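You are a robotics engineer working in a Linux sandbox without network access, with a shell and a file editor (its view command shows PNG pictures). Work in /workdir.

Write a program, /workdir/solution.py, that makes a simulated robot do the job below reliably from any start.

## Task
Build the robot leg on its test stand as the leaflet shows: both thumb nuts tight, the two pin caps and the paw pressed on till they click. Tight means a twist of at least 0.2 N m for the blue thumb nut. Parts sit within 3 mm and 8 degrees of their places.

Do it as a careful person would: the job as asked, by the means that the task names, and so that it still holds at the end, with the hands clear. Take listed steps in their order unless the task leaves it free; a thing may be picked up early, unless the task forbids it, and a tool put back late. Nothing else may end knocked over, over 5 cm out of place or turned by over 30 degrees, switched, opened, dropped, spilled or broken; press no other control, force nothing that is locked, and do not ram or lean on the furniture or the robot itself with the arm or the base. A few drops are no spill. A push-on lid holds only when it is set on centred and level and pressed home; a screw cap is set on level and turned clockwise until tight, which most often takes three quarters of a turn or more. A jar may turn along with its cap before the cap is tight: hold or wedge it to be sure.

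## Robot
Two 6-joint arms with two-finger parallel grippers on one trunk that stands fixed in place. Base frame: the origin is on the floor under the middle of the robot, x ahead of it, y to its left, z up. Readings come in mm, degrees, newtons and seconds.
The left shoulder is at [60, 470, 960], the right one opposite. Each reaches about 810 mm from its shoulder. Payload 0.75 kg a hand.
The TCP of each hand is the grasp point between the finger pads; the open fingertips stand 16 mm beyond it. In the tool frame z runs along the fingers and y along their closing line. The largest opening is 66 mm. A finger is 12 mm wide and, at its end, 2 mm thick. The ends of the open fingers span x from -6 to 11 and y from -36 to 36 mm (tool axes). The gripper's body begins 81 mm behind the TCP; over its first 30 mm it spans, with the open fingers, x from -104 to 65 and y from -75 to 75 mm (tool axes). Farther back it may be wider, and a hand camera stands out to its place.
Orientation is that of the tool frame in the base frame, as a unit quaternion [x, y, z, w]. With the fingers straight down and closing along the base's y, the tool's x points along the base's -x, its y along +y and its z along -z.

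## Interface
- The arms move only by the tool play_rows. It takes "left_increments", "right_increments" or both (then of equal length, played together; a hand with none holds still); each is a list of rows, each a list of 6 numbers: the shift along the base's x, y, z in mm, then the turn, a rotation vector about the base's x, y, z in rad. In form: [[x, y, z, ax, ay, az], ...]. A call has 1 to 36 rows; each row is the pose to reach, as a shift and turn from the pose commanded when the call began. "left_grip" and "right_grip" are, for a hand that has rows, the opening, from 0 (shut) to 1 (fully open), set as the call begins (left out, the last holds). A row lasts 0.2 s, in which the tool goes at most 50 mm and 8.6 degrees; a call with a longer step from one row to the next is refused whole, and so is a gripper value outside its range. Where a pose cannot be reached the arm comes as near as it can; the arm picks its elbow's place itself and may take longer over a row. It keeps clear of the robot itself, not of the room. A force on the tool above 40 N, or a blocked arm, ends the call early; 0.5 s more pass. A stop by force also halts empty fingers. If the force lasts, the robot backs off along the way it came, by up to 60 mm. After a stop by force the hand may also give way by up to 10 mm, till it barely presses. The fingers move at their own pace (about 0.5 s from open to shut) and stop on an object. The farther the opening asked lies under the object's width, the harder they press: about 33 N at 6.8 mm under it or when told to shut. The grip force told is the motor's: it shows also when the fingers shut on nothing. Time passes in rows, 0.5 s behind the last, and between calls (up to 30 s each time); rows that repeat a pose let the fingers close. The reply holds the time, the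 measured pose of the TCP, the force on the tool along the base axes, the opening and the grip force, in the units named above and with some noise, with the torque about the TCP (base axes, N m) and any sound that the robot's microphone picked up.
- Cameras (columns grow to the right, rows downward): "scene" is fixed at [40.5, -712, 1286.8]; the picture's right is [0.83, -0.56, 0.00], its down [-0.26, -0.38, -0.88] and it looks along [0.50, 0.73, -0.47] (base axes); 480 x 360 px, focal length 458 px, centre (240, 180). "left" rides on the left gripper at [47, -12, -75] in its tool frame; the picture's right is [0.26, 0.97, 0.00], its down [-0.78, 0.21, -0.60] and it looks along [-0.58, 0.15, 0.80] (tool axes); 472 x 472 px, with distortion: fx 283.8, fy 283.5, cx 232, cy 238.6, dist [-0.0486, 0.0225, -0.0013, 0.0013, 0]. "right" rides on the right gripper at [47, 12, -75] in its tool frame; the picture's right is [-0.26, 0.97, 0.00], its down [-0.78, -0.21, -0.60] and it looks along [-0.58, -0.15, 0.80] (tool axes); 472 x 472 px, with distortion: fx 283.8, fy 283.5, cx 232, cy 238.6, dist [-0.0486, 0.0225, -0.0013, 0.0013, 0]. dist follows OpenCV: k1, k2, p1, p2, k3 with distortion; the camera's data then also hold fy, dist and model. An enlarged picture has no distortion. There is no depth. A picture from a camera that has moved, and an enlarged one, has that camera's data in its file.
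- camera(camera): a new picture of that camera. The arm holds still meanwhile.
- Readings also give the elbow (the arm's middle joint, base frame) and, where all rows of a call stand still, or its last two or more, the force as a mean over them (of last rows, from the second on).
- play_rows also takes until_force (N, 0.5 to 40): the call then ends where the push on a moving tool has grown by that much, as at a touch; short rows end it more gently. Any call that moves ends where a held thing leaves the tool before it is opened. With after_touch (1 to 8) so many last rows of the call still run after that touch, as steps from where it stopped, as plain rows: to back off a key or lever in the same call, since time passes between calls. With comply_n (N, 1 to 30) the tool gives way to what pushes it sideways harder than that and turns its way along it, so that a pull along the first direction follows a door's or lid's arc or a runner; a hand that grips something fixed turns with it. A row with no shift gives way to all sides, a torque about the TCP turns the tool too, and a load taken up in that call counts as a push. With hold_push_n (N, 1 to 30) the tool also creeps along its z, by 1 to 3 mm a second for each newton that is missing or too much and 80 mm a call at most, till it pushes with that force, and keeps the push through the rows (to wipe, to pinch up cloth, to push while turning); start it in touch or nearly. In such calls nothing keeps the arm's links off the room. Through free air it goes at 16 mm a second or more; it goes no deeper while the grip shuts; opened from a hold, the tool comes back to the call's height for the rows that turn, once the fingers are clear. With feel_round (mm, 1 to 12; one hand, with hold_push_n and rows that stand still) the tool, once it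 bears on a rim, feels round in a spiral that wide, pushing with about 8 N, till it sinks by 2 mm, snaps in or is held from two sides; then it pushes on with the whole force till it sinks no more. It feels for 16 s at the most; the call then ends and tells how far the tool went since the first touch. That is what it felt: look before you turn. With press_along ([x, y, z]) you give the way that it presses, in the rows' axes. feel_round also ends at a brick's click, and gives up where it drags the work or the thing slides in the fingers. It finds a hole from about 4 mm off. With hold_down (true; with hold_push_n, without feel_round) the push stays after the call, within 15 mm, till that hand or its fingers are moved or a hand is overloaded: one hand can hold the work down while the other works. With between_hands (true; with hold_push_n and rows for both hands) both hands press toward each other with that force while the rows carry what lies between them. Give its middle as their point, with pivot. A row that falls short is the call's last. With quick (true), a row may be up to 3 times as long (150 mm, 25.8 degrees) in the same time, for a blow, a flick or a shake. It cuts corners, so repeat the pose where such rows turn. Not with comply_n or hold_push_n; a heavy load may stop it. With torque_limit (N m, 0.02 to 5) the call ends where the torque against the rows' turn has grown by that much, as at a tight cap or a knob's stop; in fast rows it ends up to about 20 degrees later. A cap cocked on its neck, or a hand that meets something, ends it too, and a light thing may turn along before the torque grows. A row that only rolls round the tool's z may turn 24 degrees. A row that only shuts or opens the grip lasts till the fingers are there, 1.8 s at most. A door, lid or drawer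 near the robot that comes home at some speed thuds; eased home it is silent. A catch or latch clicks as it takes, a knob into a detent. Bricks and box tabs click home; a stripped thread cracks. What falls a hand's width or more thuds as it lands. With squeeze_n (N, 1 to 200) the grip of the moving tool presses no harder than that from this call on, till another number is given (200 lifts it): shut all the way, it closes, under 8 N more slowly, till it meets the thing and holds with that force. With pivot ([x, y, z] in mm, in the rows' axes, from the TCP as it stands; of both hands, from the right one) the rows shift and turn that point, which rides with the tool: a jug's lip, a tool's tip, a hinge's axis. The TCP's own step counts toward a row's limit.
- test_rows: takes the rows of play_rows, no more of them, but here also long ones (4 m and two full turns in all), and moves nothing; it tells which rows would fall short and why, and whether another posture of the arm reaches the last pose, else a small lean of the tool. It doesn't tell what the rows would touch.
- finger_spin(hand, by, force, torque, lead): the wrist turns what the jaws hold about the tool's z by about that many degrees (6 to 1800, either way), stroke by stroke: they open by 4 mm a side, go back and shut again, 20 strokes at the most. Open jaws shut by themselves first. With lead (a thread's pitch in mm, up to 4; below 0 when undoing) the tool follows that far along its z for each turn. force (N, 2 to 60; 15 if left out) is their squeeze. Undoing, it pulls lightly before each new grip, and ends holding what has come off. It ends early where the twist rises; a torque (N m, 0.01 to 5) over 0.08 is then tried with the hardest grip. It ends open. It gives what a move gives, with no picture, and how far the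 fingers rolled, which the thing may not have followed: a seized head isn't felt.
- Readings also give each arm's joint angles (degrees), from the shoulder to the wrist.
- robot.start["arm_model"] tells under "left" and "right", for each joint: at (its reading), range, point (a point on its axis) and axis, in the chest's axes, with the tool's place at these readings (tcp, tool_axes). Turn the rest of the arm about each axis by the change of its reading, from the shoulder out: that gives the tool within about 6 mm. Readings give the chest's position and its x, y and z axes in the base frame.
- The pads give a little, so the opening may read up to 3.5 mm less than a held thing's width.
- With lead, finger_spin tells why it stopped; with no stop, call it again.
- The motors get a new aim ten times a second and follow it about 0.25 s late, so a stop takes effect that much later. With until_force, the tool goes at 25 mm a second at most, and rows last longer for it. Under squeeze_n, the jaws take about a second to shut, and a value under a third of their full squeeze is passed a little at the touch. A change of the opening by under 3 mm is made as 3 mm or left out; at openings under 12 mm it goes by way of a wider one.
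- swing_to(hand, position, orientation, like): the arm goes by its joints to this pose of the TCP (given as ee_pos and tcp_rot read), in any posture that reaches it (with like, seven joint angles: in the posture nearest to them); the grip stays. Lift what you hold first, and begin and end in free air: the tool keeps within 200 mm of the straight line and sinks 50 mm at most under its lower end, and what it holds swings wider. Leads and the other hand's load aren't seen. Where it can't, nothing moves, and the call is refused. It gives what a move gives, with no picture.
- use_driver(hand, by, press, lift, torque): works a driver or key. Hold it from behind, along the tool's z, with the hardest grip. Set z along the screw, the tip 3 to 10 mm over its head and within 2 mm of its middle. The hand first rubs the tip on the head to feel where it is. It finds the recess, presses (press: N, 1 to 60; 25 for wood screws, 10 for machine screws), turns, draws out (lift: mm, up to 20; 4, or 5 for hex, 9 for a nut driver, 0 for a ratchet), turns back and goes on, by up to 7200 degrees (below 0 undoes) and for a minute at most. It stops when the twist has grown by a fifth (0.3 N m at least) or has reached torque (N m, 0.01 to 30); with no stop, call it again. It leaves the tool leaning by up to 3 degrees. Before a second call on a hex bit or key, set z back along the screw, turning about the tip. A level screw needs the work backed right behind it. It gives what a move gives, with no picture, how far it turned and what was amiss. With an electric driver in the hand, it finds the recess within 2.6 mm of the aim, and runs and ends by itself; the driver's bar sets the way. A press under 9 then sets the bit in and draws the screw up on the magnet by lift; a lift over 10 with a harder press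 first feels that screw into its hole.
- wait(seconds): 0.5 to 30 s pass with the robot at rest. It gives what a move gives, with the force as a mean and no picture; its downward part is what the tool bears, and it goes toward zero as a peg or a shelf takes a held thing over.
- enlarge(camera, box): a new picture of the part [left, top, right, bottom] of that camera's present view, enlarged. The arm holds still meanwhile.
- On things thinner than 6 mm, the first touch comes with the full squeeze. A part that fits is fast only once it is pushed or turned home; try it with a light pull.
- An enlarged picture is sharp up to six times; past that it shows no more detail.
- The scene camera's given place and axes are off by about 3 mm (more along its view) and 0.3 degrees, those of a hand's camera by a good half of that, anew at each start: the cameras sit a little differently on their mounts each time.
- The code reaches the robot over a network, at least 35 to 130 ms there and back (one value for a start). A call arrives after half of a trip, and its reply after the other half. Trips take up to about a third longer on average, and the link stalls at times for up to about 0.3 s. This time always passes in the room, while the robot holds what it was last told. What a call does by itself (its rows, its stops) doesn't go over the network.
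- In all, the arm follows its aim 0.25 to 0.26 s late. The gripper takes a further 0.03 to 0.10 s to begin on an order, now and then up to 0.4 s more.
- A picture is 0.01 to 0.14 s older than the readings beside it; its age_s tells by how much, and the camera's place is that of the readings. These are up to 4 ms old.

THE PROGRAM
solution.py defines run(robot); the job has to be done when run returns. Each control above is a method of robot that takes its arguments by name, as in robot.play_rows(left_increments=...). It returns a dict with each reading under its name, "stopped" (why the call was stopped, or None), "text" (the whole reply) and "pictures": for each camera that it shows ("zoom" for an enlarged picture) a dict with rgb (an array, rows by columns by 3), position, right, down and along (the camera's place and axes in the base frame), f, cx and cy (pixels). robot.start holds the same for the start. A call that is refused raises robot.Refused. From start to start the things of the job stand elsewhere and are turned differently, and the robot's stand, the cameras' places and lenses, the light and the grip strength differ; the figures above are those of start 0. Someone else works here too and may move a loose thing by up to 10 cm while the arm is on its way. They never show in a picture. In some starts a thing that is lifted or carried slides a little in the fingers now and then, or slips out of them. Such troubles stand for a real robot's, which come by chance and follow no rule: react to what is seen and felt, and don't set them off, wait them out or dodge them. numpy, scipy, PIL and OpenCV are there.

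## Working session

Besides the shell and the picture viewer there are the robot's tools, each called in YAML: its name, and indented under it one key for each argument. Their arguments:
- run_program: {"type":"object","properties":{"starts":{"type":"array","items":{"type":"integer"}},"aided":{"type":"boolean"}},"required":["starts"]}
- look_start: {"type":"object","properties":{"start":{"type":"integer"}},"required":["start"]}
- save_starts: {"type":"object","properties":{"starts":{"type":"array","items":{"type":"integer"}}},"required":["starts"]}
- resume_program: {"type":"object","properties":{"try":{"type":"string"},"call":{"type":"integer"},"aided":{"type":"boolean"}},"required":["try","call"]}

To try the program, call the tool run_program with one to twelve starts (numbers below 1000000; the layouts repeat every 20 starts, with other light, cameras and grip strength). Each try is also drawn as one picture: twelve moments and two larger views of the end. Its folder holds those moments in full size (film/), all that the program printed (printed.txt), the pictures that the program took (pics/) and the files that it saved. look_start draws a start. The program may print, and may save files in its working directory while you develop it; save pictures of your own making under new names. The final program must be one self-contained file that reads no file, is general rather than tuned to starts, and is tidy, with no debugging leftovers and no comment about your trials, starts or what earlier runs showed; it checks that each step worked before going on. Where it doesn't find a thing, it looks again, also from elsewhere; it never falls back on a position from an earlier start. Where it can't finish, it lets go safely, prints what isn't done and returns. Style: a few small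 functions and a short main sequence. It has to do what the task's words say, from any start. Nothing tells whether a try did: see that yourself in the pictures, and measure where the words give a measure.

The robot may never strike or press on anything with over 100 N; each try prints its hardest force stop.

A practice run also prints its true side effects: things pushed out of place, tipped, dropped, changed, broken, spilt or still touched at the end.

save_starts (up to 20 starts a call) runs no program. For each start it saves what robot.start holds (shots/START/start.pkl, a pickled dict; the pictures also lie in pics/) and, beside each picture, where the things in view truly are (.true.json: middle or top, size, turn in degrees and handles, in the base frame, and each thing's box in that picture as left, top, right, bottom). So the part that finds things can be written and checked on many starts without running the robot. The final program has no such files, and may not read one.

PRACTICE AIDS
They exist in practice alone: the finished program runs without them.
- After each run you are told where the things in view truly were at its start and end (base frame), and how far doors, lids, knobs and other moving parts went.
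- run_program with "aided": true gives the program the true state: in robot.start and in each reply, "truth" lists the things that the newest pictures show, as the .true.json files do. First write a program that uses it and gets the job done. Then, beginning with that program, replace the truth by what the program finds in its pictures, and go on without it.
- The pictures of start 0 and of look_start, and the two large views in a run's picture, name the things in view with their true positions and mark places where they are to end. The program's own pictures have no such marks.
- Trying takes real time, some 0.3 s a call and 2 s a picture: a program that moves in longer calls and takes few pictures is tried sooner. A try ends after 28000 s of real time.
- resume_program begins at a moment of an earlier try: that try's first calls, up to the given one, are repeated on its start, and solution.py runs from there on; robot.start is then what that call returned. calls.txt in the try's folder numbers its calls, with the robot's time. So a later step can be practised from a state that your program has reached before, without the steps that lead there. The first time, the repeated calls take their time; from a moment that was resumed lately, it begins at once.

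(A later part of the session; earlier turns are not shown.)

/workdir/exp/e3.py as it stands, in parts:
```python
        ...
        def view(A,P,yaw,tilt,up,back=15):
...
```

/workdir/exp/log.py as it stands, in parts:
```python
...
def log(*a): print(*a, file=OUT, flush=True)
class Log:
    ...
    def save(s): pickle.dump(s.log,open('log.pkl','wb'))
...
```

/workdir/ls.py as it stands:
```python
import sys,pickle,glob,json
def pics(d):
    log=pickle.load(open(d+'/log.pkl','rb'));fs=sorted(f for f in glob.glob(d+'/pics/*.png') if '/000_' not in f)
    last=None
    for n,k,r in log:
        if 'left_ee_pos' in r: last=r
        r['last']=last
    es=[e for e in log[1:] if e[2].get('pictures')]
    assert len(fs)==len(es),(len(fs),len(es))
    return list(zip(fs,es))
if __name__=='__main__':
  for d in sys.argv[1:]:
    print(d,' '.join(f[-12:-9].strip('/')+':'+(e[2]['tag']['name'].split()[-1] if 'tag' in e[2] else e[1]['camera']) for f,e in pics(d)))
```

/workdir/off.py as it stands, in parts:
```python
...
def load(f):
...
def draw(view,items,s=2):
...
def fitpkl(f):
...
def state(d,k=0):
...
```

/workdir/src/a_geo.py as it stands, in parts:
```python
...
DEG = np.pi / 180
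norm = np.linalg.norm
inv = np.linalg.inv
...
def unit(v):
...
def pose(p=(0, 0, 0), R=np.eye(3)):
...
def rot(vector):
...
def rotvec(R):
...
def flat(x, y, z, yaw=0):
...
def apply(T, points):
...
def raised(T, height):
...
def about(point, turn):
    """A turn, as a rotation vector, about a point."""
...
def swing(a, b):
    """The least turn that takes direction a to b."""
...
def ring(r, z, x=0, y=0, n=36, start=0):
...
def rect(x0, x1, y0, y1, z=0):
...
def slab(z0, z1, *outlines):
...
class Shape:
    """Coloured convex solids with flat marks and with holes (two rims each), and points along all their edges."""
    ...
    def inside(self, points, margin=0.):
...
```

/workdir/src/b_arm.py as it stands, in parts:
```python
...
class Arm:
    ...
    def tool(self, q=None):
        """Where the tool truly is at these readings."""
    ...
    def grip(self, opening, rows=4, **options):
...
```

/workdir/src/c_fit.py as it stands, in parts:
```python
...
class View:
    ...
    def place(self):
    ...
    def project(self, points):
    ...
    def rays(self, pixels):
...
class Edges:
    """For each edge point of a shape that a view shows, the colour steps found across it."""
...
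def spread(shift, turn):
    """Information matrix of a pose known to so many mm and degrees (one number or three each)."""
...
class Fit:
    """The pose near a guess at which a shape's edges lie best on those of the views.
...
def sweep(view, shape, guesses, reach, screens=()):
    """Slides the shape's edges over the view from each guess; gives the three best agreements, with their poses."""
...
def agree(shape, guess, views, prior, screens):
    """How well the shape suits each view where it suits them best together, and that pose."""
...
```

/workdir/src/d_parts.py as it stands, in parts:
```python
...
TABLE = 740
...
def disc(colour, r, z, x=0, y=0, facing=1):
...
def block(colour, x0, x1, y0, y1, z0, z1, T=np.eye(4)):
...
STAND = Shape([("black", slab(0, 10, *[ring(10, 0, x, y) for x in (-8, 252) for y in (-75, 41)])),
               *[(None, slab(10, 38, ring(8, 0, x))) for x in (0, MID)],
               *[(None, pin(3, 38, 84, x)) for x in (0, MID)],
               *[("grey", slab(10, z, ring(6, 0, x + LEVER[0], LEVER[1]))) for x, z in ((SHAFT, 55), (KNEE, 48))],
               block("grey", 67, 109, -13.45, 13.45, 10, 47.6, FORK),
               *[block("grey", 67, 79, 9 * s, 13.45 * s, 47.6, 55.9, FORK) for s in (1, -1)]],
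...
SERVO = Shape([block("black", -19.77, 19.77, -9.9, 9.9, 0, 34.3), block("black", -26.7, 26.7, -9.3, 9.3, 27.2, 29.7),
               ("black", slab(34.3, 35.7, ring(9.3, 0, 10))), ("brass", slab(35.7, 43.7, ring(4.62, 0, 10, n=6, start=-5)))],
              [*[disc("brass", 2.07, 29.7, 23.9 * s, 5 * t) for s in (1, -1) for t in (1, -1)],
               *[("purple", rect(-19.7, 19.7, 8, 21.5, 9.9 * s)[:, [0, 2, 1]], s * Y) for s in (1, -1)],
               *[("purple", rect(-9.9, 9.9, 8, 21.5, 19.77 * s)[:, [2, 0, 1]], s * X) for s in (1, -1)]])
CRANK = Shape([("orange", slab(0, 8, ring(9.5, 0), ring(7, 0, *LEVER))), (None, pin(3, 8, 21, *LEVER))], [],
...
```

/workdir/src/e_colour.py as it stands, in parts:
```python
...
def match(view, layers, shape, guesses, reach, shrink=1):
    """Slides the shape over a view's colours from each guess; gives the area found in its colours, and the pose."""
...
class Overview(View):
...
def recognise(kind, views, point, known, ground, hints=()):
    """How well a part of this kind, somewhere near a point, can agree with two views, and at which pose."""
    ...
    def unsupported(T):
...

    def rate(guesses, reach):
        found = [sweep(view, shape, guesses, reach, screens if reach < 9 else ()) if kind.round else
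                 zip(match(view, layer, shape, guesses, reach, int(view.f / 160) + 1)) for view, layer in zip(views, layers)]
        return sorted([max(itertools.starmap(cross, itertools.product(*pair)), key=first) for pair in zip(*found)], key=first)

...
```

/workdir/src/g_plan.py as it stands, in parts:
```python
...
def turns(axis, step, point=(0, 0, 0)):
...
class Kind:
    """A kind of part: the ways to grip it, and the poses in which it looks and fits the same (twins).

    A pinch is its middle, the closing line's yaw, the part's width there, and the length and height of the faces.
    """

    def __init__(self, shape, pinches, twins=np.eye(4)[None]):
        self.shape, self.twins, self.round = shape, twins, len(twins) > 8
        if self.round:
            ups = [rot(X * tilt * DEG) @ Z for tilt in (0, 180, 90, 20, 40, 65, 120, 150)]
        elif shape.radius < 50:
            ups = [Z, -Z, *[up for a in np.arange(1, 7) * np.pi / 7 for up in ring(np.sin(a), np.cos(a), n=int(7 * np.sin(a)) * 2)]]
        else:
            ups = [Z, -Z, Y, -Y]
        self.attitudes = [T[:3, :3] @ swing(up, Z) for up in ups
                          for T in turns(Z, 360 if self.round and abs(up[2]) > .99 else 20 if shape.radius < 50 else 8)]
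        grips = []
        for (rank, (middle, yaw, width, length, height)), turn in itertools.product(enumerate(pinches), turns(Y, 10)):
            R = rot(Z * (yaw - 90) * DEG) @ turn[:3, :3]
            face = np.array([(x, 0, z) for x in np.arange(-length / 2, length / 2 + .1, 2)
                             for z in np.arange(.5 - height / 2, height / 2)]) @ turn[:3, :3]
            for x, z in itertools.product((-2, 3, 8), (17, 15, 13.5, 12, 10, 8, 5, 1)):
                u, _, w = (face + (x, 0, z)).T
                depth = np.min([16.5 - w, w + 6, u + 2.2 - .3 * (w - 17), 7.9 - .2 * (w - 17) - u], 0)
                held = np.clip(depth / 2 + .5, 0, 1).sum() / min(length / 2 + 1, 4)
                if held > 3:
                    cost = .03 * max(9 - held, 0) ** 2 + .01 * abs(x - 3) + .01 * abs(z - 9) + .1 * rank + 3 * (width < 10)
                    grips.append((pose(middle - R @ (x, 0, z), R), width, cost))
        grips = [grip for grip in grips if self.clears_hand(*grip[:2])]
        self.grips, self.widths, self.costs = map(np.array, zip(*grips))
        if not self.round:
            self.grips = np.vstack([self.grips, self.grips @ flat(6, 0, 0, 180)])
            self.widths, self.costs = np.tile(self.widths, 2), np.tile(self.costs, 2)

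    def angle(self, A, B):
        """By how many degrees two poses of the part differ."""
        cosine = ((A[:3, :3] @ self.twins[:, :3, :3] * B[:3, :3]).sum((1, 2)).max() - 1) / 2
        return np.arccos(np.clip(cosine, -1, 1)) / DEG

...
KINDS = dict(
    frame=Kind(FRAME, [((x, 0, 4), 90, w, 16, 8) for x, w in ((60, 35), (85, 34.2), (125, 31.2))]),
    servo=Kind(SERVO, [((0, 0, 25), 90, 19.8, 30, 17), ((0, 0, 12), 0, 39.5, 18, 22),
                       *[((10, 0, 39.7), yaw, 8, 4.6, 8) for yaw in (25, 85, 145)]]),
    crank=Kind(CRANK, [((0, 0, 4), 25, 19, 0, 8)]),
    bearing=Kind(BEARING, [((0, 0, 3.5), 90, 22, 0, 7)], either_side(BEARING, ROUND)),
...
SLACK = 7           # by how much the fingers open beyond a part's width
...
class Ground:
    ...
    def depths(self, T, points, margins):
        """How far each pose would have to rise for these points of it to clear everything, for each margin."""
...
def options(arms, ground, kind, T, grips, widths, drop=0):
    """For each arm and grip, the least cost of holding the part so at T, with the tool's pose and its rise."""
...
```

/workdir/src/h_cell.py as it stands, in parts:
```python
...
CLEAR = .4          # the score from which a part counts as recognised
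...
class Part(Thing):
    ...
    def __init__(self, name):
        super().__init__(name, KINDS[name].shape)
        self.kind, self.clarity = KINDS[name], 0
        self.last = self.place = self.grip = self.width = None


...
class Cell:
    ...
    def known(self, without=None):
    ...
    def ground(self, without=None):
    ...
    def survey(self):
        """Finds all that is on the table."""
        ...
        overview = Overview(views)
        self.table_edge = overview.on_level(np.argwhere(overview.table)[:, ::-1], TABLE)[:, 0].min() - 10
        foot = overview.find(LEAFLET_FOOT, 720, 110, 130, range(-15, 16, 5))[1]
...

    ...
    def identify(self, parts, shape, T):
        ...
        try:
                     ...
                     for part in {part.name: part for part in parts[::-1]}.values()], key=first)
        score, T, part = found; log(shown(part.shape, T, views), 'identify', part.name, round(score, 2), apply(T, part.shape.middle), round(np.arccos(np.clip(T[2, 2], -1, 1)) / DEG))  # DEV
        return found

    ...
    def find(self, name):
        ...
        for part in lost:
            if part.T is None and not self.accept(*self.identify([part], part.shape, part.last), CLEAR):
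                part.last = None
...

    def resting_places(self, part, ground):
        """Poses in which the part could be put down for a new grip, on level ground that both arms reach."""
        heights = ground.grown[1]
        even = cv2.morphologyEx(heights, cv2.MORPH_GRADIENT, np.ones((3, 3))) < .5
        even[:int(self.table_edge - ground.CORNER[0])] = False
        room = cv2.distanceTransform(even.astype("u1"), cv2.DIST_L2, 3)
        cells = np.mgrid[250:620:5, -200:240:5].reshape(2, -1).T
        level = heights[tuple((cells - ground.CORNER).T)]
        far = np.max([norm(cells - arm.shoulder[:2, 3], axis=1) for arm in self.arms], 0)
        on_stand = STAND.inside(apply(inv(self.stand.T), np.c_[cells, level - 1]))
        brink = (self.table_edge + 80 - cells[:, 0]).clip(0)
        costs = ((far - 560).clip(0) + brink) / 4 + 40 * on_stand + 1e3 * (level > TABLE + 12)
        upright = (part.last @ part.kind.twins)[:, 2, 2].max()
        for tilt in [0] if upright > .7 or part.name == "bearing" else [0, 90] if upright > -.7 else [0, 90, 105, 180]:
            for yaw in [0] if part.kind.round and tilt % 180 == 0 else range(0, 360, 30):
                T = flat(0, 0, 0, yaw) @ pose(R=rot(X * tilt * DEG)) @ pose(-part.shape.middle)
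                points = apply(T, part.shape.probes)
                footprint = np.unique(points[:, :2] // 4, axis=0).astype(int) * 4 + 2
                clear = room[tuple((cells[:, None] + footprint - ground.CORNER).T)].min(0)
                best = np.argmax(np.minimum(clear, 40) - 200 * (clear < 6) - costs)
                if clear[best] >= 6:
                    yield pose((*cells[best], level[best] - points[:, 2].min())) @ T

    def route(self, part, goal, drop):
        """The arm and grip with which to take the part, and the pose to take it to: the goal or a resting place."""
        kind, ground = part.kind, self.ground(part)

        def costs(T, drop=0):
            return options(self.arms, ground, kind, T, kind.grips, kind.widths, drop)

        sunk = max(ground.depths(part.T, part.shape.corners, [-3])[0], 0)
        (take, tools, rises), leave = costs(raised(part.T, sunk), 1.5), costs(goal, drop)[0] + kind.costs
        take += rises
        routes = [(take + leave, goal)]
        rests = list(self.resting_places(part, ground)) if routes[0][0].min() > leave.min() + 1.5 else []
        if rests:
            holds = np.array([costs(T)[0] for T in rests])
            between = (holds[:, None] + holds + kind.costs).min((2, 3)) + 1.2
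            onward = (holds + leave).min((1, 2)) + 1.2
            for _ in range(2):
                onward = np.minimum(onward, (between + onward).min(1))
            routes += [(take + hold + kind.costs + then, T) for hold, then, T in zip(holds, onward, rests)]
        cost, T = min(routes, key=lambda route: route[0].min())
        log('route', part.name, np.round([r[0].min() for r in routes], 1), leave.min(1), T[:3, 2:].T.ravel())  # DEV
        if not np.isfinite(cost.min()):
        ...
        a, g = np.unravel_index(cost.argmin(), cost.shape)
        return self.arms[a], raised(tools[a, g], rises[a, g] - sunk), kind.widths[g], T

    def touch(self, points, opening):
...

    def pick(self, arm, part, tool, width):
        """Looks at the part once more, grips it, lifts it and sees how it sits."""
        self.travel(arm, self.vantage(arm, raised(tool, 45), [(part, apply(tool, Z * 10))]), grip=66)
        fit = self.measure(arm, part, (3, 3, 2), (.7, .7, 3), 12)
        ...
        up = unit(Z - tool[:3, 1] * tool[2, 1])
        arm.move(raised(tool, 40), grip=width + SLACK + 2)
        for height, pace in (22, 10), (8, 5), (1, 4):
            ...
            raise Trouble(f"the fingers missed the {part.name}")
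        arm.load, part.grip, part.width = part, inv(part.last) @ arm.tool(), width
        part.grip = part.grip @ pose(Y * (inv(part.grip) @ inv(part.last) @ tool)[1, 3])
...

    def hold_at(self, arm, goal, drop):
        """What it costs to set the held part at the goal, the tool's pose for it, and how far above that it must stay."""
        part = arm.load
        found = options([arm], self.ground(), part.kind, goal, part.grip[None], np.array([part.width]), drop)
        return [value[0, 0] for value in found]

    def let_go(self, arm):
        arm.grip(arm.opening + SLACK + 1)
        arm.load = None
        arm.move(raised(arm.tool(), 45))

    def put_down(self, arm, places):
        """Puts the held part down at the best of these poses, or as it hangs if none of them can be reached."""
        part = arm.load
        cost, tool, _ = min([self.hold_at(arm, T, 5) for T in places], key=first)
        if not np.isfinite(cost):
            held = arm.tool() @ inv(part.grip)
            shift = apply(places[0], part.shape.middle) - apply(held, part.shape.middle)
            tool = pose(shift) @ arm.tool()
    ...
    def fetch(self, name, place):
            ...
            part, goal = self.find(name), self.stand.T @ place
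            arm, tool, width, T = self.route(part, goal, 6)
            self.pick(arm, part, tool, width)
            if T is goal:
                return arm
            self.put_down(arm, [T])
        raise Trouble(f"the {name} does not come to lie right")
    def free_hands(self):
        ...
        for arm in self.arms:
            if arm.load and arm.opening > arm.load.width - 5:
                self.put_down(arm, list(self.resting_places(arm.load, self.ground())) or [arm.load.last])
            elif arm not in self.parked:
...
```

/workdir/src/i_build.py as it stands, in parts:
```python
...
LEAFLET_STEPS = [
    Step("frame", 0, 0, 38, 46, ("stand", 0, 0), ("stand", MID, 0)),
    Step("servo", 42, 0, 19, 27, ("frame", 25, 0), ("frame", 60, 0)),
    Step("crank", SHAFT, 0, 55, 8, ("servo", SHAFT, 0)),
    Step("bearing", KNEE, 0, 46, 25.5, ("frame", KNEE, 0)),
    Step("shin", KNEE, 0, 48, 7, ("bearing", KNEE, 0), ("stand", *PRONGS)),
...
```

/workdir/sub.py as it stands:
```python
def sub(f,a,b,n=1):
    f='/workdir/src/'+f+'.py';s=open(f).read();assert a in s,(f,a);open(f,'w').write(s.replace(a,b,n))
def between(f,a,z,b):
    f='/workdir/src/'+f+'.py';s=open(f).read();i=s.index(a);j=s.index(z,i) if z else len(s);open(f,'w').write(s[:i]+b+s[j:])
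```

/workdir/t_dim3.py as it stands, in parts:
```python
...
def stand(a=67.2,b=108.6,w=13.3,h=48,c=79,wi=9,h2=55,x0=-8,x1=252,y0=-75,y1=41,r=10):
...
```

View /workdir/v/a.png

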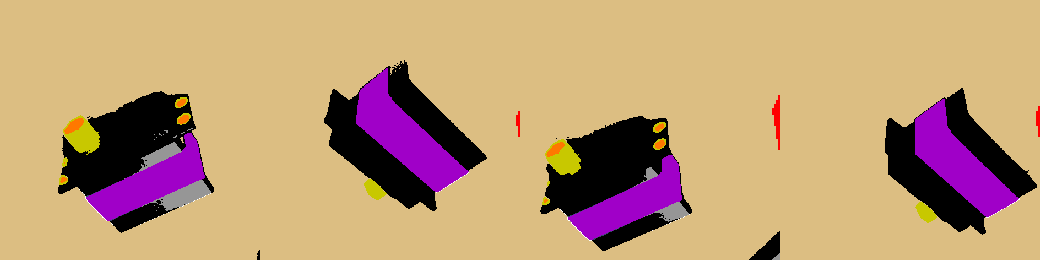

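```bash
cd /workdir; cat > t15.py <<'E'
from off import *
import re,multiprocessing as mp
cv2.setNumThreads(1)
def cases():
    out=[]
    for d in sorted(glob.glob('runs/03[4-7]_start*')):
        k=0
        for l in open(d+'/out.txt'):
            m=re.match(r'STATE (\d+)',l)
            if m: k=int(m[1])
            m=re.match(r'#(\d+) identify (servo|crank) ([\d.]+) \[(.*?)\] (\d+)',l)
            if m and glob.glob(f'{d}/state{k}.pkl') and glob.glob(f'{d}/fit{int(m[1]):03d}.pkl'): out.append((d,k,int(m[1]),m[2],float(m[3]),np.array(m[4].split(),float),int(m[5])))
    return out
def one(c):
    d,k,n,name,sc,pos,tilt=c;cell=state(d,k);sh,T,V,_=fitpkl(f'{d}/fit{n:03d}.pkl')
    for p in cell.parts:
        if p.name==name: p.T=None
    eyes=[v.T[:3,3] for v in V];rays=[unit(v.rays(v.size/2)) for v in V]
    s=np.linalg.lstsq(np.array(rays).T*[1,-1],eyes[1]-eyes[0],rcond=None)[0];point=(eyes[0]+rays[0]*s[0]+eyes[1]+rays[1]*s[1])/2
    t=time.time();s,T=recognise(KINDS[name],V,point,cell.known(),cell.ground())
    return f'{d[5:]}#{n} {name} {sc}/{tilt} -> {s:.2f}/{np.arccos(np.clip(T[2,2],-1,1))/DEG:.0f} d{norm(apply(T,sh.middle)-pos):.0f} {time.time()-t:.0f}s'
if __name__=='__main__':
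    C=[c for c in cases() if c[6]>10 or c[4]<.4];C=[c for c in C if not(c[0].endswith('109') and c[2] in(33,35,37,41,49,52))]
    with mp.Pool(2) as P: print('\n'.join(P.map(one,C,1)))
E
OMP_NUM_THREADS=1 python t15.py
```

```text
034_start93#6 crank 0.62/16 -> 0.62/16 d0 7s
034_start99#5 servo 0.24/77 -> 0.29/75 d1 12s
034_start99#16 servo 0.09/117 -> 0.41/75 d10 12s
034_start99#17 servo 0.17/15 -> 0.35/75 d10 12s
034_start99#18 servo 0.02/131 -> 0.02/133 d4 12s
034_start99#19 servo 0.02/145 -> 0.02/102 d5 12s
034_start99#26 servo 0.11/112 -> 0.40/75 d12 12s
034_start99#27 servo 0.15/74 -> 0.43/75 d8 12s
034_start99#28 servo 0.0/144 -> 0.00/34 d21 10s
034_start99#29 servo 0.28/75 -> 0.29/75 d0 13s
034_start99#30 servo 0.02/146 -> 0.02/149 d9 12s
034_start99#31 servo 0.12/97 -> 0.42/75 d13 12s
034_start99#32 servo 0.0/144 -> 0.00/40 d19 9s
034_start99#33 servo 0.14/105 -> 0.13/105 d0 12s
034_start99#34 servo 0.37/75 -> 0.37/75 d0 12s
034_start99#35 servo 0.02/147 -> 0.02/148 d2 11s
035_start82#6 crank 0.05/94 -> 0.05/92 d4 7s
035_start82#16 crank 0.01/154 -> 0.01/120 d50 7s
035_start82#17 crank 0.0/67 -> 0.01/55 d4 7s
035_start89#6 crank 0.83/180 -> 0.83/180 d0 7s
035_start92#6 crank 0.7/24 -> 0.70/24 d0 8s
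035_start93#6 crank 0.66/16 -> 0.66/16 d0 7s
037_start109#6 crank 0.85/180 -> 0.85/180 d0 7s
037_start109#16 crank 0.01/58 -> 0.01/67 d4 7s
037_start109#17 crank 0.01/59 -> 0.03/85 d41 7s
037_start109#18 crank 0.01/93 -> 0.01/75 d5 7s
037_start109#19 crank 0.01/124 -> 0.11/62 d73 7s
037_start109#27 servo 0.45/91 -> 0.46/91 d0 12s
037_start109#30 servo 0.4/90 -> 0.40/90 d0 12s
037_start109#31 servo 0.05/0 -> 0.11/103 d15 12s
037_start109#32 crank 0.84/180 -> 0.84/180 d0 7s
037_start109#34 servo 0.12/102 -> 0.38/90 d10 12s
037_start109#36 servo 0.11/48 -> 0.12/101 d12 12s
037_start109#38 crank 0.84/180 -> 0.84/180 d0 7s
037_start109#39 servo 0.08/73 -> 0.12/102 d13 11s
037_start109#42 servo 0.09/119 -> 0.13/102 d15 11s
037_start109#43 servo 0.41/90 -> 0.41/90 d0 13s
037_start109#46 servo 0.43/90 -> 0.43/90 d0 13s
037_start109#55 servo 0.37/90 -> 0.15/102 d12 12s
037_start109#56 servo 0.16/99 -> 0.25/94 d12 13s
037_start109#57 servo 0.37/90 -> 0.38/90 d0 13s
037_start109#58 servo 0.0/1 -> 0.00/53 d42 10s
037_start109#59 servo 0.02/132 -> 0.02/130 d4 12s
037_start109#60 servo 0.02/149 -> 0.02/149 d3 12s
037_start109#61 servo 0.02/145 -> 0.02/145 d1 12s
037_start109#64 servo 0.2/90 -> 0.20/90 d0 13s
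037_start109#65 servo 0.44/90 -> 0.44/90 d0 13s
037_start109#68 servo 0.37/90 -> 0.14/102 d12 13s
037_start109#69 servo 0.14/102 -> 0.14/102 d0 13s
037_start109#70 servo 0.4/90 -> 0.40/90 d0 12s
037_start109#73 servo 0.14/90 -> 0.39/90 d1 13s
037_start109#74 servo 0.2/176 -> 0.39/90 d10 13s
037_start109#75 servo 0.37/90 -> 0.38/90 d0 13s
037_start109#76 servo 0.0/178 -> 0.00/57 d55 11s
037_start109#77 servo 0.02/149 -> 0.02/144 d7 13s
037_start109#78 servo 0.02/137 -> 0.02/149 d9 13s
037_start109#79 servo 0.02/137 -> 0.02/145 d4 12s
037_start109#80 servo 0.02/149 -> 0.02/134 d7 12s
037_start109#83 servo 0.35/90 -> 0.36/90 d0 13s
037_start109#84 servo 0.14/101 -> 0.16/98 d1 13s
037_start109#85 servo 0.37/90 -> 0.36/90 d0 13s
037_start109#86 servo 0.0/177 -> 0.00/41 d7 11s
037_start109#87 servo 0.02/146 -> 0.02/149 d1 13s
037_start109#88 servo 0.02/148 -> 0.02/148 d5 12s
037_start109#91 servo 0.36/90 -> 0.36/90 d0 13s
037_start109#92 servo 0.15/90 -> 0.40/90 d1 13s
037_start109#93 servo 0.41/90 -> 0.42/90 d0 12s
037_start109#95 servo 0.39/90 -> 0.13/102 d11 13s
037_start109#96 servo 0.39/90 -> 0.39/90 d0 13s
037_start109#97 servo 0.4/90 -> 0.40/90 d0 12s
037_start109#100 servo 0.37/90 -> 0.14/102 d12 14s
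037_start109#101 servo 0.12/88 -> 0.12/101 d2 14s
037_start109#102 servo 0.0/0 -> 0.00/33 d80 10s
037_start109#103 servo 0.02/2 -> 0.00/126 d103 10s
037_start109#104 servo 0.38/90 -> 0.38/90 d0 12s
037_start109#105 servo 0.34/90 -> 0.20/88 d1 13s
037_start109#106 servo 0.02/144 -> 0.02/135 d9 13s
037_start109#107 servo 0.02/149 -> 0.02/149 d2 13s
037_start112#6 crank 0.7/24 -> 0.70/24 d0 9s
037_start113#6 crank 0.67/16 -> 0.67/16 d0 8s
037_start116#6 crank 0.62/30 -> 0.62/30 d0 8s
```

```bash
cd /workdir; cat > t14.py <<'E'
from off import *
ims=[]
for n in 30,46:
    sh,T,V,_=fitpkl(f'runs/037_start109/fit{n:03d}.pkl')
    for v in V[:2 if n==30 else 1]:
        v.rgb=np.uint8(255*(v.rgb/255)**.6);u=v.project(apply(T,sh.middle))[0]*2;x,y=(u-[250,250]).astype(int).clip(0)
        ims.append(draw(v,[(sh,T)],2)[y:y+480,x:x+480])
Image.fromarray(np.hstack(ims)).save('v/a.png')
E
python t14.py; sed -n '/^class Edges/,/^def sweep/p' src/c_fit.py
```

```text
class Edges:
    """For each edge point of a shape that a view shows, the colour steps found across it."""

    def __init__(self, view, shape, T, reach, screens=(), most=500):
        index = shape.outline(apply(inv(T), view.T[:3, 3]))
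        index = index[view.shows(apply(T, shape.points[index]), [(shape, T, -.1), *screens])]
        self.index = index = index[::len(index) // most + 1]
        self.view, self.local = view, shape.points[index]
        points = apply(T, self.local)
        self.pixels, c = view.project(points)
        along = unit(view.project(points + shape.tangents[index] @ T[:3, :3].T * .1)[0] - self.pixels)
        self.normals = along[:, ::-1] * [1, -1]
        self.scale = view.f / c[:, 2]
        self.offsets = self.weights = np.zeros((0, 5))
        if not len(index) or not reach:
            return
        pixels = reach * np.median(self.scale)
        step = int(np.clip(pixels // 12 + 1, 1, 6))
        across = np.arange(-int(pixels / step) - 4, int(pixels / step) + 5) * step
        line = self.pixels[:, None] + across[:, None] * self.normals[:, None]
        profile = sum(view.sample(line + s * step * along[:, None], .7 * step) for s in (-2, 0, 2)) / 3
        slope = norm(profile[:, 2:] - profile[:, :-2], axis=2)
        left, mid, right = slope[:, :-2], slope[:, 1:-1], slope[:, 2:]
        floor = np.percentile(slope, 25, axis=1, keepdims=True)
        peak = np.where((mid > left) & (mid >= right), np.maximum((mid - floor) * gain(profile[:, 2:-2]) - .08, 0), 0)
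        place = across[2:-2] + step * .5 * (left - right) / np.minimum(left + right - 2 * mid, -1e-6)
        best = np.argsort(-peak, axis=1)[:, :5]
        self.offsets = np.take_along_axis(place, best, 1)
        strength = np.take_along_axis(peak, best, 1)
        self.weights = strength / (strength + .5)

    def match(self, T, tolerance):
        """Misses (mm), their weights and their change with a step of T."""
        points = apply(T, self.local)
        pixels, c = self.view.project(points)
        shift = np.sum((pixels - self.pixels) * self.normals, 1)
        misses = (self.offsets - shift[:, None]) / self.scale[:, None]
        width = np.maximum(tolerance, 1 / self.scale)[:, None]
        weights = self.weights / (1 + (misses / width) ** 2) ** 2
        pick = np.arange(len(points)), weights.argmax(1)
        across = np.c_[self.normals, -np.sum(self.normals * c[:, :2], 1) / c[:, 2]] @ self.view.T[:3, :3].T
        return misses[pick], weights[pick], np.c_[across, np.cross(points - T[:3, 3], across)]


def spread(shift, turn):
    """Information matrix of a pose known to so many mm and degrees (one number or three each)."""
    return np.diag(np.r_[np.ones(3) * shift, np.ones(3) * turn * DEG] ** -2.)


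class Fit:
    """The pose near a guess at which a shape's edges lie best on those of the views.

    The prior tells how well the guess is known, about the origin and along the axes of a frame.
    """

    def __init__(self, shape, guess, views, prior, reach=4., screens=(), finest=.15, frame=None, start=None):
        frame = pose(apply(guess, shape.middle)) if frame is None else frame
        lever = np.eye(6)
        lever[:3, 3:] = np.cross(np.eye(3), frame[:3, 3] - guess[:3, 3]).T
        lever = np.kron(np.eye(2), frame[:3, :3].T) @ lever
        prior, self.T = lever.T @ prior @ lever, guess if start is None else start
        while True:
            edges = [Edges(view, shape, self.T, reach, screens) for view in views]
            for tolerance in np.array([.6, .5, .4, .3]) * reach:
                misses, weights, slopes = map(np.concatenate, zip(*[e.match(self.T, tolerance) for e in edges]))
                noise = np.concatenate([np.maximum(tolerance, 1.5 / e.scale) for e in edges])
                pull = slopes.T * weights / noise ** 2 / 2
                self.information = pull @ slopes
                self.T = moved(self.T, np.linalg.solve(self.information + prior, pull @ misses + prior @ gap(guess, self.T)))
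            if reach * .3 <= finest:
                break
            reach = max(reach / 2, finest / .3 - 1e-9)
        self.count = len(weights)
        self.score = weights.sum() / (len(weights) + 10)


def ridges(view, step):
    """For eight directions, how near each step-th pixel lies to an edge across that direction."""
    light, ways = view.sample(np.indices(view.size // step + 1).T * step, .6 * step), ring(1, 0, n=16)[:8, :2]
    down, right = np.gradient(light, axis=(0, 1)) * gain(light)[..., None] * 2
    contrasts = np.float32([norm(right * x + down * y, axis=2) for x, y in ways])
    for contrast, way in zip(contrasts, ways.round().astype(int)):
        top = np.max([np.roll(contrast, way, (1, 0)), np.roll(contrast, -way, (1, 0)), .9 * contrasts.max(0)], 0)
        strength = (contrast - .1).clip(0) * (contrast >= top)
        yield cv2.GaussianBlur(strength / (strength + .4), (0, 0), 1.2) * 3


def sweep(view, shape, guesses, reach, screens=()):Traceback (most recent call last):
  File "/workdir/t14.py", line 8, in <module>
    Image.fromarray(np.hstack(ims)).save('v/a.png')
                    ~~~~~~~~~^^^^^
    return _nx.concatenate(arrs, 1, dtype=dtype, casting=casting)
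           ~~~~~~~~~~~~~~~^^^^^^^^^^^^^^^^^^^^^^^^^^^^^^^^^^^^^^^
ValueError: all the input array dimensions except for the concatenation axis must match exactly, but along dimension 0, the array at index 0 has size 480 and the array at index 2 has size 469
```

View /workdir/v/a.png

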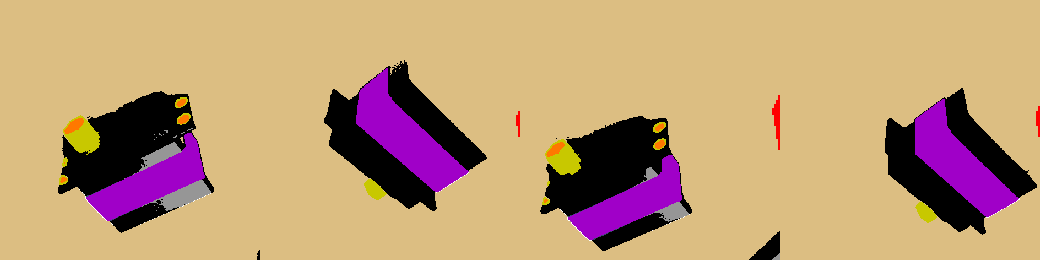

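```bash
cd /workdir; cat > t16.py <<'E'
from off import *
import re
cv2.setNumThreads(1)
F=[f'runs/037_start109/fit{n:03d}.pkl' for n in (27,30,46,55,65)]+['runs/034_start99/fit034.pkl']
for d in glob.glob('runs/037_start1[01][256]'):
    for l in open(d+'/out.txt'):
        m=re.match(r'#(\d+) identify servo (0\.[4-9])',l)
        if m: F.append(f'{d}/fit{int(m[1]):03d}.pkl')
D=[list(fitpkl(f)[1:3]) for f in F];print(len(D))
P=dict(L=19.77,W=9.9,z0=0,z1=34.3,FL=26.7,FW=9.3,f0=27.2,f1=29.7,br=9.3,b1=35.7,sr=4.62,s1=43.7,p0=8,p1=21.5)
def mk(L,W,z0,z1,FL,FW,f0,f1,br,b1,sr,s1,p0,p1):
    return Shape([block("black",-L,L,-W,W,z0,z1), block("black",-FL,FL,-FW,FW,f0,f1),("black", slab(z1,b1, ring(br, 0, 10))), ("brass", slab(b1,s1, ring(sr, 0, 10, n=6, start=-5)))],
              [*[disc("brass", 2.07, f1, 23.9 * s, 5 * t) for s in (1, -1) for t in (1, -1)],
               *[("purple", rect(-L+.07,L-.07,p0,p1,W*s)[:, [0, 2, 1]], s * Y) for s in (1, -1)],
               *[("purple", rect(-W,W,p0,p1,L*s)[:, [2, 0, 1]], s * X) for s in (1, -1)]])
def sc(P):
    sh=mk(**P);return np.mean([Edges(v,sh,T,.6,most=3000).match(T,.2)[1].mean() for d in D for v,T in zip(d[1],d[2])])
for it in range(2):
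    sh=mk(**P)
    for d in D: d[2:]=[[Fit(sh,d[0],[v],spread(1,.5),1.5).T for v in d[1]]]
    print(np.round([agree(sh,d[0],d[1],spread(3,8),[])[0] for d in D],2))
    for k in P:
        ds=[-1.5,-1,-.6,-.3,0,.3,.6,1,1.5] if it==0 else [-.3,-.15,0,.15,.3]
        s=[sc({**P,k:P[k]+x}) for x in ds];P[k]+=ds[np.argmax(s)]
    print({k:round(v,2) for k,v in P.items()},max(s))
E
OMP_NUM_THREADS=1 timeout 550 python t16.py
```

```text
13
[0.45 0.4  0.43 0.36 0.45 0.38 0.44 0.42 0.45 0.42 0.45 0.44 0.43]
{'L': 19.77, 'W': 9.9, 'z0': 0, 'z1': 34.3, 'FL': 26.7, 'FW': 9.3, 'f0': 27.2, 'f1': 29.7, 'br': 9.0, 'b1': 34.2, 'sr': 4.62, 's1': 43.7, 'p0': 8.3, 'p1': 21.5} 0.5071754422994803
[0.5  0.45 0.49 0.44 0.51 0.39 0.51 0.45 0.51 0.48 0.5  0.49 0.51]
{'L': 19.77, 'W': 9.9, 'z0': 0, 'z1': 34.45, 'FL': 26.7, 'FW': 9.3, 'f0': 27.2, 'f1': 29.7, 'br': 8.7, 'b1': 34.2, 'sr': 4.62, 's1': 43.7, 'p0': 8.3, 'p1': 21.5} 0.5291400798675862
```

```bash
cd /workdir; cat > e.py <<'E'
from sub import *
sub('d_parts','''               ("black", slab(34.3, 35.7, ring(9.3, 0, 10))), ("brass", slab(35.7''','''               ("brass", slab(35.7''')
sub('d_parts','rect(-19.7, 19.7, 8, 21.5','rect(-19.7, 19.7, 8.3, 21.5');sub('d_parts','rect(-9.9, 9.9, 8, 21.5','rect(-9.9, 9.9, 8.3, 21.5')
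between('e_colour','    def rate(guesses, reach):',None,'''    def rate(guesses, reach, by_edges=kind.round):
        found = [sweep(view, shape, guesses, reach, screens if reach < 9 else ()) if by_edges else
                 zip(match(view, layer, shape, guesses, reach, int(view.f / 160) + 1)) for view, layer in zip(views, layers)]
        return sorted([max(itertools.starmap(cross, itertools.product(*pair)), key=first) for pair in zip(*found)], key=first)

    def refine(T, steps, reach, by_edges=kind.round):
        for step in steps:
            turned = [T @ about(shape.middle, axis * step * DEG) for axis in (0 * X, X, -X, Y, -Y, Z, -Z)]
            T = rate(turned, reach, by_edges)[-1][1]
        return T

    def polish(T, turn, bonus=1):
        score, T = agree(shape, T, views, spread(3, turn), screens)
        upright = 0 if kind.round else (T @ kind.twins)[:, 2, 2].max()
        return score * bonus * (1 + .05 * upright) / (1 + unsupported(T) / 4), T

    rated = rate([pose(point, R) @ pose(-shape.middle) for R in kind.attitudes], 22)
    fits = [polish(rate([T], 6)[0][1], 8) for T in hints]
    while rated and len(fits) < 13:
        T = rated[-1][1]
        rated = [pair for pair in rated if kind.angle(pair[1], T) > 35]
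        fits.append(polish(refine(T, (10, 5, 5, 2.5), 3), 12))
        T = fits[-1][1]
        axis = 2 if kind.round else abs(T[2, :3]).argmax()
        if abs(T[2, axis]) > (.985 if kind.round else .93):
            middle = apply(T, shape.middle)
            T = about(middle, rotvec(swing(T[:3, axis] * np.sign(T[2, axis]), Z))) @ T
            if not kind.round:
                T = rate([about(middle, Z * yaw * DEG) @ T for yaw in range(-12, 13, 3)], 8, True)[-1][1]
            fits.append(polish(T, (.01, .01, 3), 1.15))
    if not kind.round:
        fits.append(polish(refine(max(fits, key=first)[1], (9, 6, 6, 3), 6, True), 12))
    for axis in X, Z:
        fits.append(polish(max(fits, key=first)[1] @ about(shape.middle, axis * np.pi), 8))
    return max(fits, key=first)
''')
E
python e.py; python - <<'E'
s=open('/workdir/t15.py').read()
i=s.index("    C=[c for c in cases()")
s=s[:i]+'''    K={'99':(5,16,17,26,27,29,31,33,34),'109':(6,27,30,31,32,34,36,39,42,55,56,64,68,69,73,74,84,95,100,101,105),'112':(6,),'113':(6,),'116':(6,)}
    C=[c for c in cases() if c[2] in K.get(c[0].split('start')[1],())]
    with mp.Pool(2) as P: print(' | '.join(r.split('start')[1] for r in P.map(one,C,1)).replace('servo ',''))
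'''
open('/workdir/t15.py','w').write(s)
E
OMP_NUM_THREADS=1 python t15.py
```

```text
99#5 0.24/77 -> 0.46/75 d2 14s | 99#16 0.09/117 -> 0.50/75 d10 14s | 99#17 0.17/15 -> 0.46/75 d10 14s | 99#26 0.11/112 -> 0.48/75 d11 14s | 99#27 0.15/74 -> 0.51/75 d8 14s | 99#29 0.28/75 -> 0.39/75 d1 14s | 99#31 0.12/97 -> 0.50/75 d13 14s | 99#33 0.14/105 -> 0.16/74 d1 14s | 99#34 0.37/75 -> 0.44/75 d0 14s | 109#6 crank 0.85/180 -> 0.86/0 d13 9s | 109#27 0.45/91 -> 0.60/90 d0 14s | 109#30 0.4/90 -> 0.53/90 d0 14s | 109#31 0.05/0 -> 0.54/90 d9 13s | 109#32 crank 0.84/180 -> 0.86/0 d13 9s | 109#34 0.12/102 -> 0.50/90 d10 13s | 109#36 0.11/48 -> 0.53/90 d11 13s | 109#39 0.08/73 -> 0.52/90 d3 13s | 109#42 0.09/119 -> 0.53/90 d7 13s | 109#55 0.37/90 -> 0.51/90 d0 13s | 109#56 0.16/99 -> 0.49/90 d12 13s | 109#64 0.2/90 -> 0.31/90 d4 14s | 109#68 0.37/90 -> 0.52/90 d0 14s | 109#69 0.14/102 -> 0.52/90 d11 13s | 109#73 0.14/90 -> 0.49/90 d1 13s | 109#74 0.2/176 -> 0.53/90 d10 13s | 109#84 0.14/101 -> 0.47/90 d12 14s | 109#95 0.39/90 -> 0.51/90 d0 14s | 109#100 0.37/90 -> 0.52/90 d0 14s | 109#101 0.12/88 -> 0.49/90 d13 14s | 109#105 0.34/90 -> 0.49/90 d0 13s | 112#6 crank 0.7/24 -> 0.73/24 d0 9s | 113#6 crank 0.67/16 -> 0.70/16 d0 9s | 116#6 crank 0.62/30 -> 0.65/30 d0 9s
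```

```bash
cd /workdir; cat > e.py <<'E'
from sub import *
sub('g_plan','''    A pinch is its middle, the closing line's yaw, the part's width there, and the length and height of the faces.
''','''    A pinch is its middle, the closing line's yaw, the part's width there, the length and height of the faces,
    and how much wider the part is above them.
''')
sub('g_plan','''        for (rank, (middle, yaw, width, length, height)), turn in itertools.product(enumerate(pinches), turns(Y, 10)):
''','''        for (rank, pinch), turn in itertools.product(enumerate(pinches), turns(Y, 10)):
            middle, yaw, width, length, height, *overhang = pinch
''')
sub('g_plan','grips.append((pose(middle - R @ (x, 0, z), R), width, cost))','grips.append((pose(middle - R @ (x, 0, z), R), width, width + sum(overhang), cost))')
between('g_plan','        self.grips, self.widths, self.costs = map','    def angle','''        if not self.round:
            grips += [(grip @ flat(6, 0, 0, 180), *rest) for grip, *rest in grips]
        self.grips, self.widths, self.spans, self.costs = map(np.array, zip(*grips))

''')
sub('g_plan','((0, 0, 12), 0, 39.5, 18, 22)','((0, 0, 12), 0, 39.5, 18, 22, 14)')
sub('h_cell','kind.grips, kind.widths, drop)','kind.grips, kind.spans, drop)')
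sub('h_cell','kind.widths[g], T\n','g, T\n')
sub('h_cell','"""The arm and grip with which to take the part, and the pose to take it to: the goal or a resting place."""','"""The arm, the tool\'s pose and the grip for taking a part, and where to take it: the goal or a resting place."""')
sub('h_cell','''    def pick(self, arm, part, tool, width):
        """Looks at the part once more, grips it, lifts it and sees how it sits."""
''','''    def pick(self, arm, part, tool, grip):
        """Looks at the part once more, grips it, lifts it and sees how it sits."""
        width, part.span = part.kind.widths[grip], part.kind.spans[grip]
''')
sub('h_cell','grip=width + SLACK + 2)','grip=part.span + SLACK + 2)')
sub('h_cell','arm.load, part.grip, part.width = part, inv(part.last) @ arm.tool(), width','arm.load, part.grip = part, inv(part.last) @ arm.tool()')
sub('h_cell','np.array([part.width])','np.array([part.span])')
sub('h_cell','self.grip = self.width = None','self.grip = self.span = None')
sub('h_cell','''        arm.grip(arm.opening + SLACK + 1)
''','''        arm.grip(max(arm.opening + 1, arm.load.span if arm.load else 0) + SLACK)
''')
sub('h_cell','if arm.load and arm.opening > arm.load.width - 5:','if arm.load and arm.opening > 3:')
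sub('h_cell','''            arm, tool, width, T = self.route(part, goal, 6)
            self.pick(arm, part, tool, width)''','''            arm, tool, grip, T = self.route(part, goal, 6)
            self.pick(arm, part, tool, grip)''')
sub('h_cell','costs = ((far - 560).clip(0) + brink) / 4 + 40','costs = ((far - 560).clip(0) / 18) ** 2 + brink / 4 + 40')
sub('h_cell','''                best = np.argmax(np.minimum(clear, 40) - 200 * (clear < 6) - costs)
                if clear[best] >= 6:
                    yield pose((*cells[best], level[best] - points[:, 2].min())) @ T
''','''                worths = np.where(clear >= 6, np.minimum(clear, 40) - costs, -np.inf)
                for _ in range(2):
                    best = worths.argmax()
                    if worths[best] > -500:
                        yield pose((*cells[best], level[best] - points[:, 2].min())) @ T
                    worths[norm(cells - cells[best], axis=1) < 80] = -np.inf
''')
sub('h_cell','part.shape, part.last), CLEAR):','part.shape, part.last), .85 * CLEAR):')
E
python e.py; grep -n "width" src/h_cell.py src/i_build.py | cut -c1-150; cat > t13.py <<'E'
from off import *
import off
off.log=print
for d,k,e in (('035_start89',7,254),('037_start113',0,354),('037_start113',1,354),('037_start113',2,354),('037_start113',4,354)):
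  try:
    c=state('runs/'+d,min(k,2) if '113' in d else k);c.table_edge=e;c.drawn=set();s=LEAFLET_STEPS[k];p=[p for p in c.parts if p.name==s.name and p.place is None][-1 if k!=7 else 0]
    t=time.time();r=c.route(p,c.stand.T@s.place,6);print(time.time()-t)
  except Trouble as e: print(e)
E
python t13.py
```

```text
src/h_cell.py:362:        width, part.span = part.kind.widths[grip], part.kind.spans[grip]
src/h_cell.py:376:        log('  shut', arm.opening, width, arm.reply[arm.side + '_grip_force'], gap(arm.tool(), tool)[:3])  # DEV
src/h_cell.py:377:        if not -4 < arm.opening - width < 2:
src/i_build.py:160:    crowding = cell.ground(part).crowding(tools.reshape(-1, 4, 4), np.full(tools[..., 0, 0].size, kind.widths[0]), SLACK)[0]
src/i_build.py:179:    opening, turned = part.kind.widths[0] + SLACK, 0
route cap [inf inf inf inf 8.7 inf inf inf inf inf inf inf inf inf inf inf inf inf inf inf inf inf inf inf inf inf 8.4 inf 6.8 inf 8.9 inf 6.4 inf inf inf 7.  8.1 inf 6.2 inf 6.2 inf 6.2 6.2 6.2 7.6 inf inf
 inf 6.8 7.5 7.5] [0.31 0.45] [ -0.84   0.48  -0.26 374.39 -82.54 749.93]
1.2859523296356201
route frame [inf inf inf inf inf inf inf inf inf inf inf] [ inf 0.83] [  0.     0.     1.   664.42  44.96 778.  ]
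no way to grip the frame as it lay
route servo [ inf  6.6 11.5  6.6  9.8  6.6  7.2  6.6  5.8  5.4  9.8  5.4  6.7  6.4 11.2  5.4  8.6  7.6 10.8  6.6  6.6  6.6  9.9  6.6  8.4] [3.78  inf] [  0.   0.   1. 385. -40. 740.]
0.5648074150085449
route crank [ inf  5.   4.9  5.6  inf  4.9  inf  4.9  7.8  5.4  4.9  5.   4.9  5.   4.9  4.2  3.3  4.8  inf  4.9  6.8  5.4  4.9  5.2 11. ] [1.05  inf] [  0.     0.     1.   410.24 -82.43 740.  ]
0.267622709274292
route shin [0.5] [0.2  2.26] [ -0.    -0.     1.   501.67  10.13 788.  ]
0.10733342170715332
```

```bash
cd /workdir; cat > t12.py <<'E'
from off import *
c=state('runs/037_start113',0);p=[p for p in c.parts if p.name=='frame'][0];k=p.kind;g=c.ground(p);s=LEAFLET_STEPS[0]
f=lambda T,d=0:options(c.arms,g,k,T,k.grips,k.spans,d)[0]
take,leave=np.isfinite(f(p.T,1.5)),np.isfinite(f(c.stand.T@s.place,6));print(c.table_edge,take.sum(1),leave.sum(1),np.unique(k.grips[leave[1]][:,:3,2].round(1),axis=0).tolist())
for T in c.resting_places(p,g): 
    h=np.isfinite(f(T));print(apply(T,p.shape.middle),T[:2,0],h.sum(1),(h&take).sum(1),(h&leave).sum(1))
E
python t12.py
```

```text
354.0 [1104    0] [ 0 64] [[-0.9, 0.0, -0.5], [-0.8, 0.0, -0.6], [-0.6, 0.0, -0.8], [-0.5, 0.0, -0.9]]
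[525.  -80.  756.9] [1. 0.] [ 0 65] [0 0] [0 0]
[460.  135.  756.9] [1. 0.] [139   0] [139   0] [0 0]
[505.   35.  766.9] [0.87 0.5 ] [0 2] [0 0] [0 0]
[450.  135.  756.9] [0.87 0.5 ] [143   0] [143   0] [0 0]
[450.  170.  756.9] [-0.87  0.5 ] [68  0] [68  0] [0 0]
[505.  -85.  756.9] [-1.  0.] [ 0 54] [0 0] [0 0]
[460.  135.  756.9] [-1.  0.] [147   0] [147   0] [0 0]
[450.  135.  756.9] [-0.87 -0.5 ] [129   0] [129   0] [0 0]
[505.   35.  766.9] [-0.87 -0.5 ] [0 2] [0 0] [0 0]
[450.  170.  756.9] [ 0.87 -0.5 ] [67  0] [67  0] [0 0]
```

```bash
cd /workdir; cat > e.py <<'E'
from sub import *
between('h_cell','    def resting_places','        cost, T = min(routes','''    def resting_places(self, part, ground):
        """Poses, with their costs, in which the part could be put down on level ground for a new grip."""
        heights = ground.grown[1]
        even = cv2.morphologyEx(heights, cv2.MORPH_GRADIENT, np.ones((3, 3))) < .5
        even[:int(self.table_edge - ground.CORNER[0])] = False
        room = cv2.distanceTransform(even.astype("u1"), cv2.DIST_L2, 3)
        cells = np.mgrid[250:620:5, -200:240:5].reshape(2, -1).T
        level = heights[tuple((cells - ground.CORNER).T)]
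        far = np.max([norm(cells - arm.shoulder[:2, 3], axis=1) for arm in self.arms], 0)
        on_stand = STAND.inside(apply(inv(self.stand.T), np.c_[cells, level - 1]))
        risks = (self.table_edge + 80 - cells[:, 0]).clip(0) / 120 + on_stand + np.where(level > TABLE + 12, np.inf, 0)
        upright = (part.last @ part.kind.twins)[:, 2, 2].max()
        for tilt in [0] if upright > .7 or part.name == "bearing" else [0, 90] if upright > -.7 else [0, 90, 105, 180]:
            for yaw in [0] if part.kind.round and tilt % 180 == 0 else range(0, 360, 30 if part.shape.radius < 50 else 15):
                T = flat(0, 0, 0, yaw) @ pose(R=rot(X * tilt * DEG)) @ pose(-part.shape.middle)
                points = apply(T, part.shape.probes)
                footprint = np.unique(points[:, :2] // 4, axis=0).astype(int) * 4 + 2
                clear = room[tuple((cells[:, None] + footprint - ground.CORNER).T)].min(0)
                costs = np.where(clear > 5, risks + (1 - clear / 40).clip(0), np.inf)
                for _ in range(4):
                    best = np.argmin(costs + (far - 560).clip(0) / 100)
                    if np.isfinite(costs[best]):
                        yield costs[best], pose((*cells[best], level[best] - points[:, 2].min())) @ T
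                    costs[norm(cells - cells[best], axis=1) < 45] = np.inf

    def route(self, part, goal, drop):
        """The arm, the tool's pose and the grip for taking a part, and where to take it: the goal or a resting place."""
        kind, ground = part.kind, self.ground(part)

        def costs(T, drop=0):
            return options(self.arms, ground, kind, T, kind.grips, kind.spans, drop)

        sunk = max(ground.depths(part.T, part.shape.corners, [-3])[0], 0)
        (take, tools, rises), leave = costs(raised(part.T, sunk), 1.5), costs(goal, drop)[0] + kind.costs
        take += rises
        routes = [(take + leave, goal)]
        rests = list(self.resting_places(part, ground)) if routes[0][0].min() > leave.min() + 1.5 else []
        if rests:
            holds = np.array([costs(T)[0] + cost / 2 for cost, T in rests])
            between = np.array([(hold + kind.costs + holds).min((1, 2)) for hold in holds]) + 1
            onward = (holds + leave).min((1, 2)) + 1
            for _ in range(2):
                onward = np.minimum(onward, (between + onward).min(1))
            routes += [(take + hold + kind.costs + then, T) for hold, then, (_, T) in zip(holds, onward, rests)]
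''')
sub('h_cell',"log('route', part.name, np.round([r[0].min() for r in routes], 1), leave.min(1), T[:3, 2:].T.ravel())","log('route', part.name, np.round(routes[0][0].min(), 1), np.sort([r[0].min() for r in routes[1:]])[:4], len(rests), leave.min(1), T[:3, 2], apply(T, part.shape.middle))")
sub('h_cell','[:, 0].min() - 10','[:, 0].min() - 16')
between('h_cell','    def put_down','        if not np.isfinite(cost):','''    def put_down(self, arm, places):
        """Puts the held part down at the best of these places, or as it hangs if none of them can be reached."""
        part = arm.load
        T = min(places, key=lambda place: place[0] + min(self.hold_at(arm, place[1], 5)[0], 99))[1]
        cost, tool, _ = self.hold_at(arm, T, 5)
''')
sub('h_cell','apply(places[0], part.shape.middle)','apply(T, part.shape.middle)')
sub('h_cell','self.put_down(arm, [T])','self.put_down(arm, [(0, T)])')
sub('h_cell','list(self.resting_places(arm.load, self.ground())) or [arm.load.last])','[*self.resting_places(arm.load, self.ground()), (50, arm.load.last)])')
E
python e.py; sed -i 's/,254)/,248)/; s/,354)/,348)/g' t13.py; python t13.py
```

```text
route cap inf [6.29 6.29 6.32 6.35] 104 [0.31 0.45] [ 0.    0.97 -0.26] [325.   -80.   748.57]
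2.2103025913238525
route frame inf [4.78 5.88 6.35 6.6 ] 38 [ inf 0.83] [0. 0. 1.] [ 380.   -150.    767.15]
0.7863490581512451
route servo inf [6.15 6.23 6.26 6.3 ] 48 [3.78  inf] [0. 0. 1.] [390.   -95.   761.85]
0.8452048301696777
route crank inf [3.85 4.46 4.76 4.99] 48 [1.05  inf] [0. 0. 1.] [410.  -85.  750.5]
0.4051225185394287
route shin 0.5 [] 0 [0.2  2.26] [-0. -0.  1.] [463.55  23.88 802.  ]
0.1036379337310791
```

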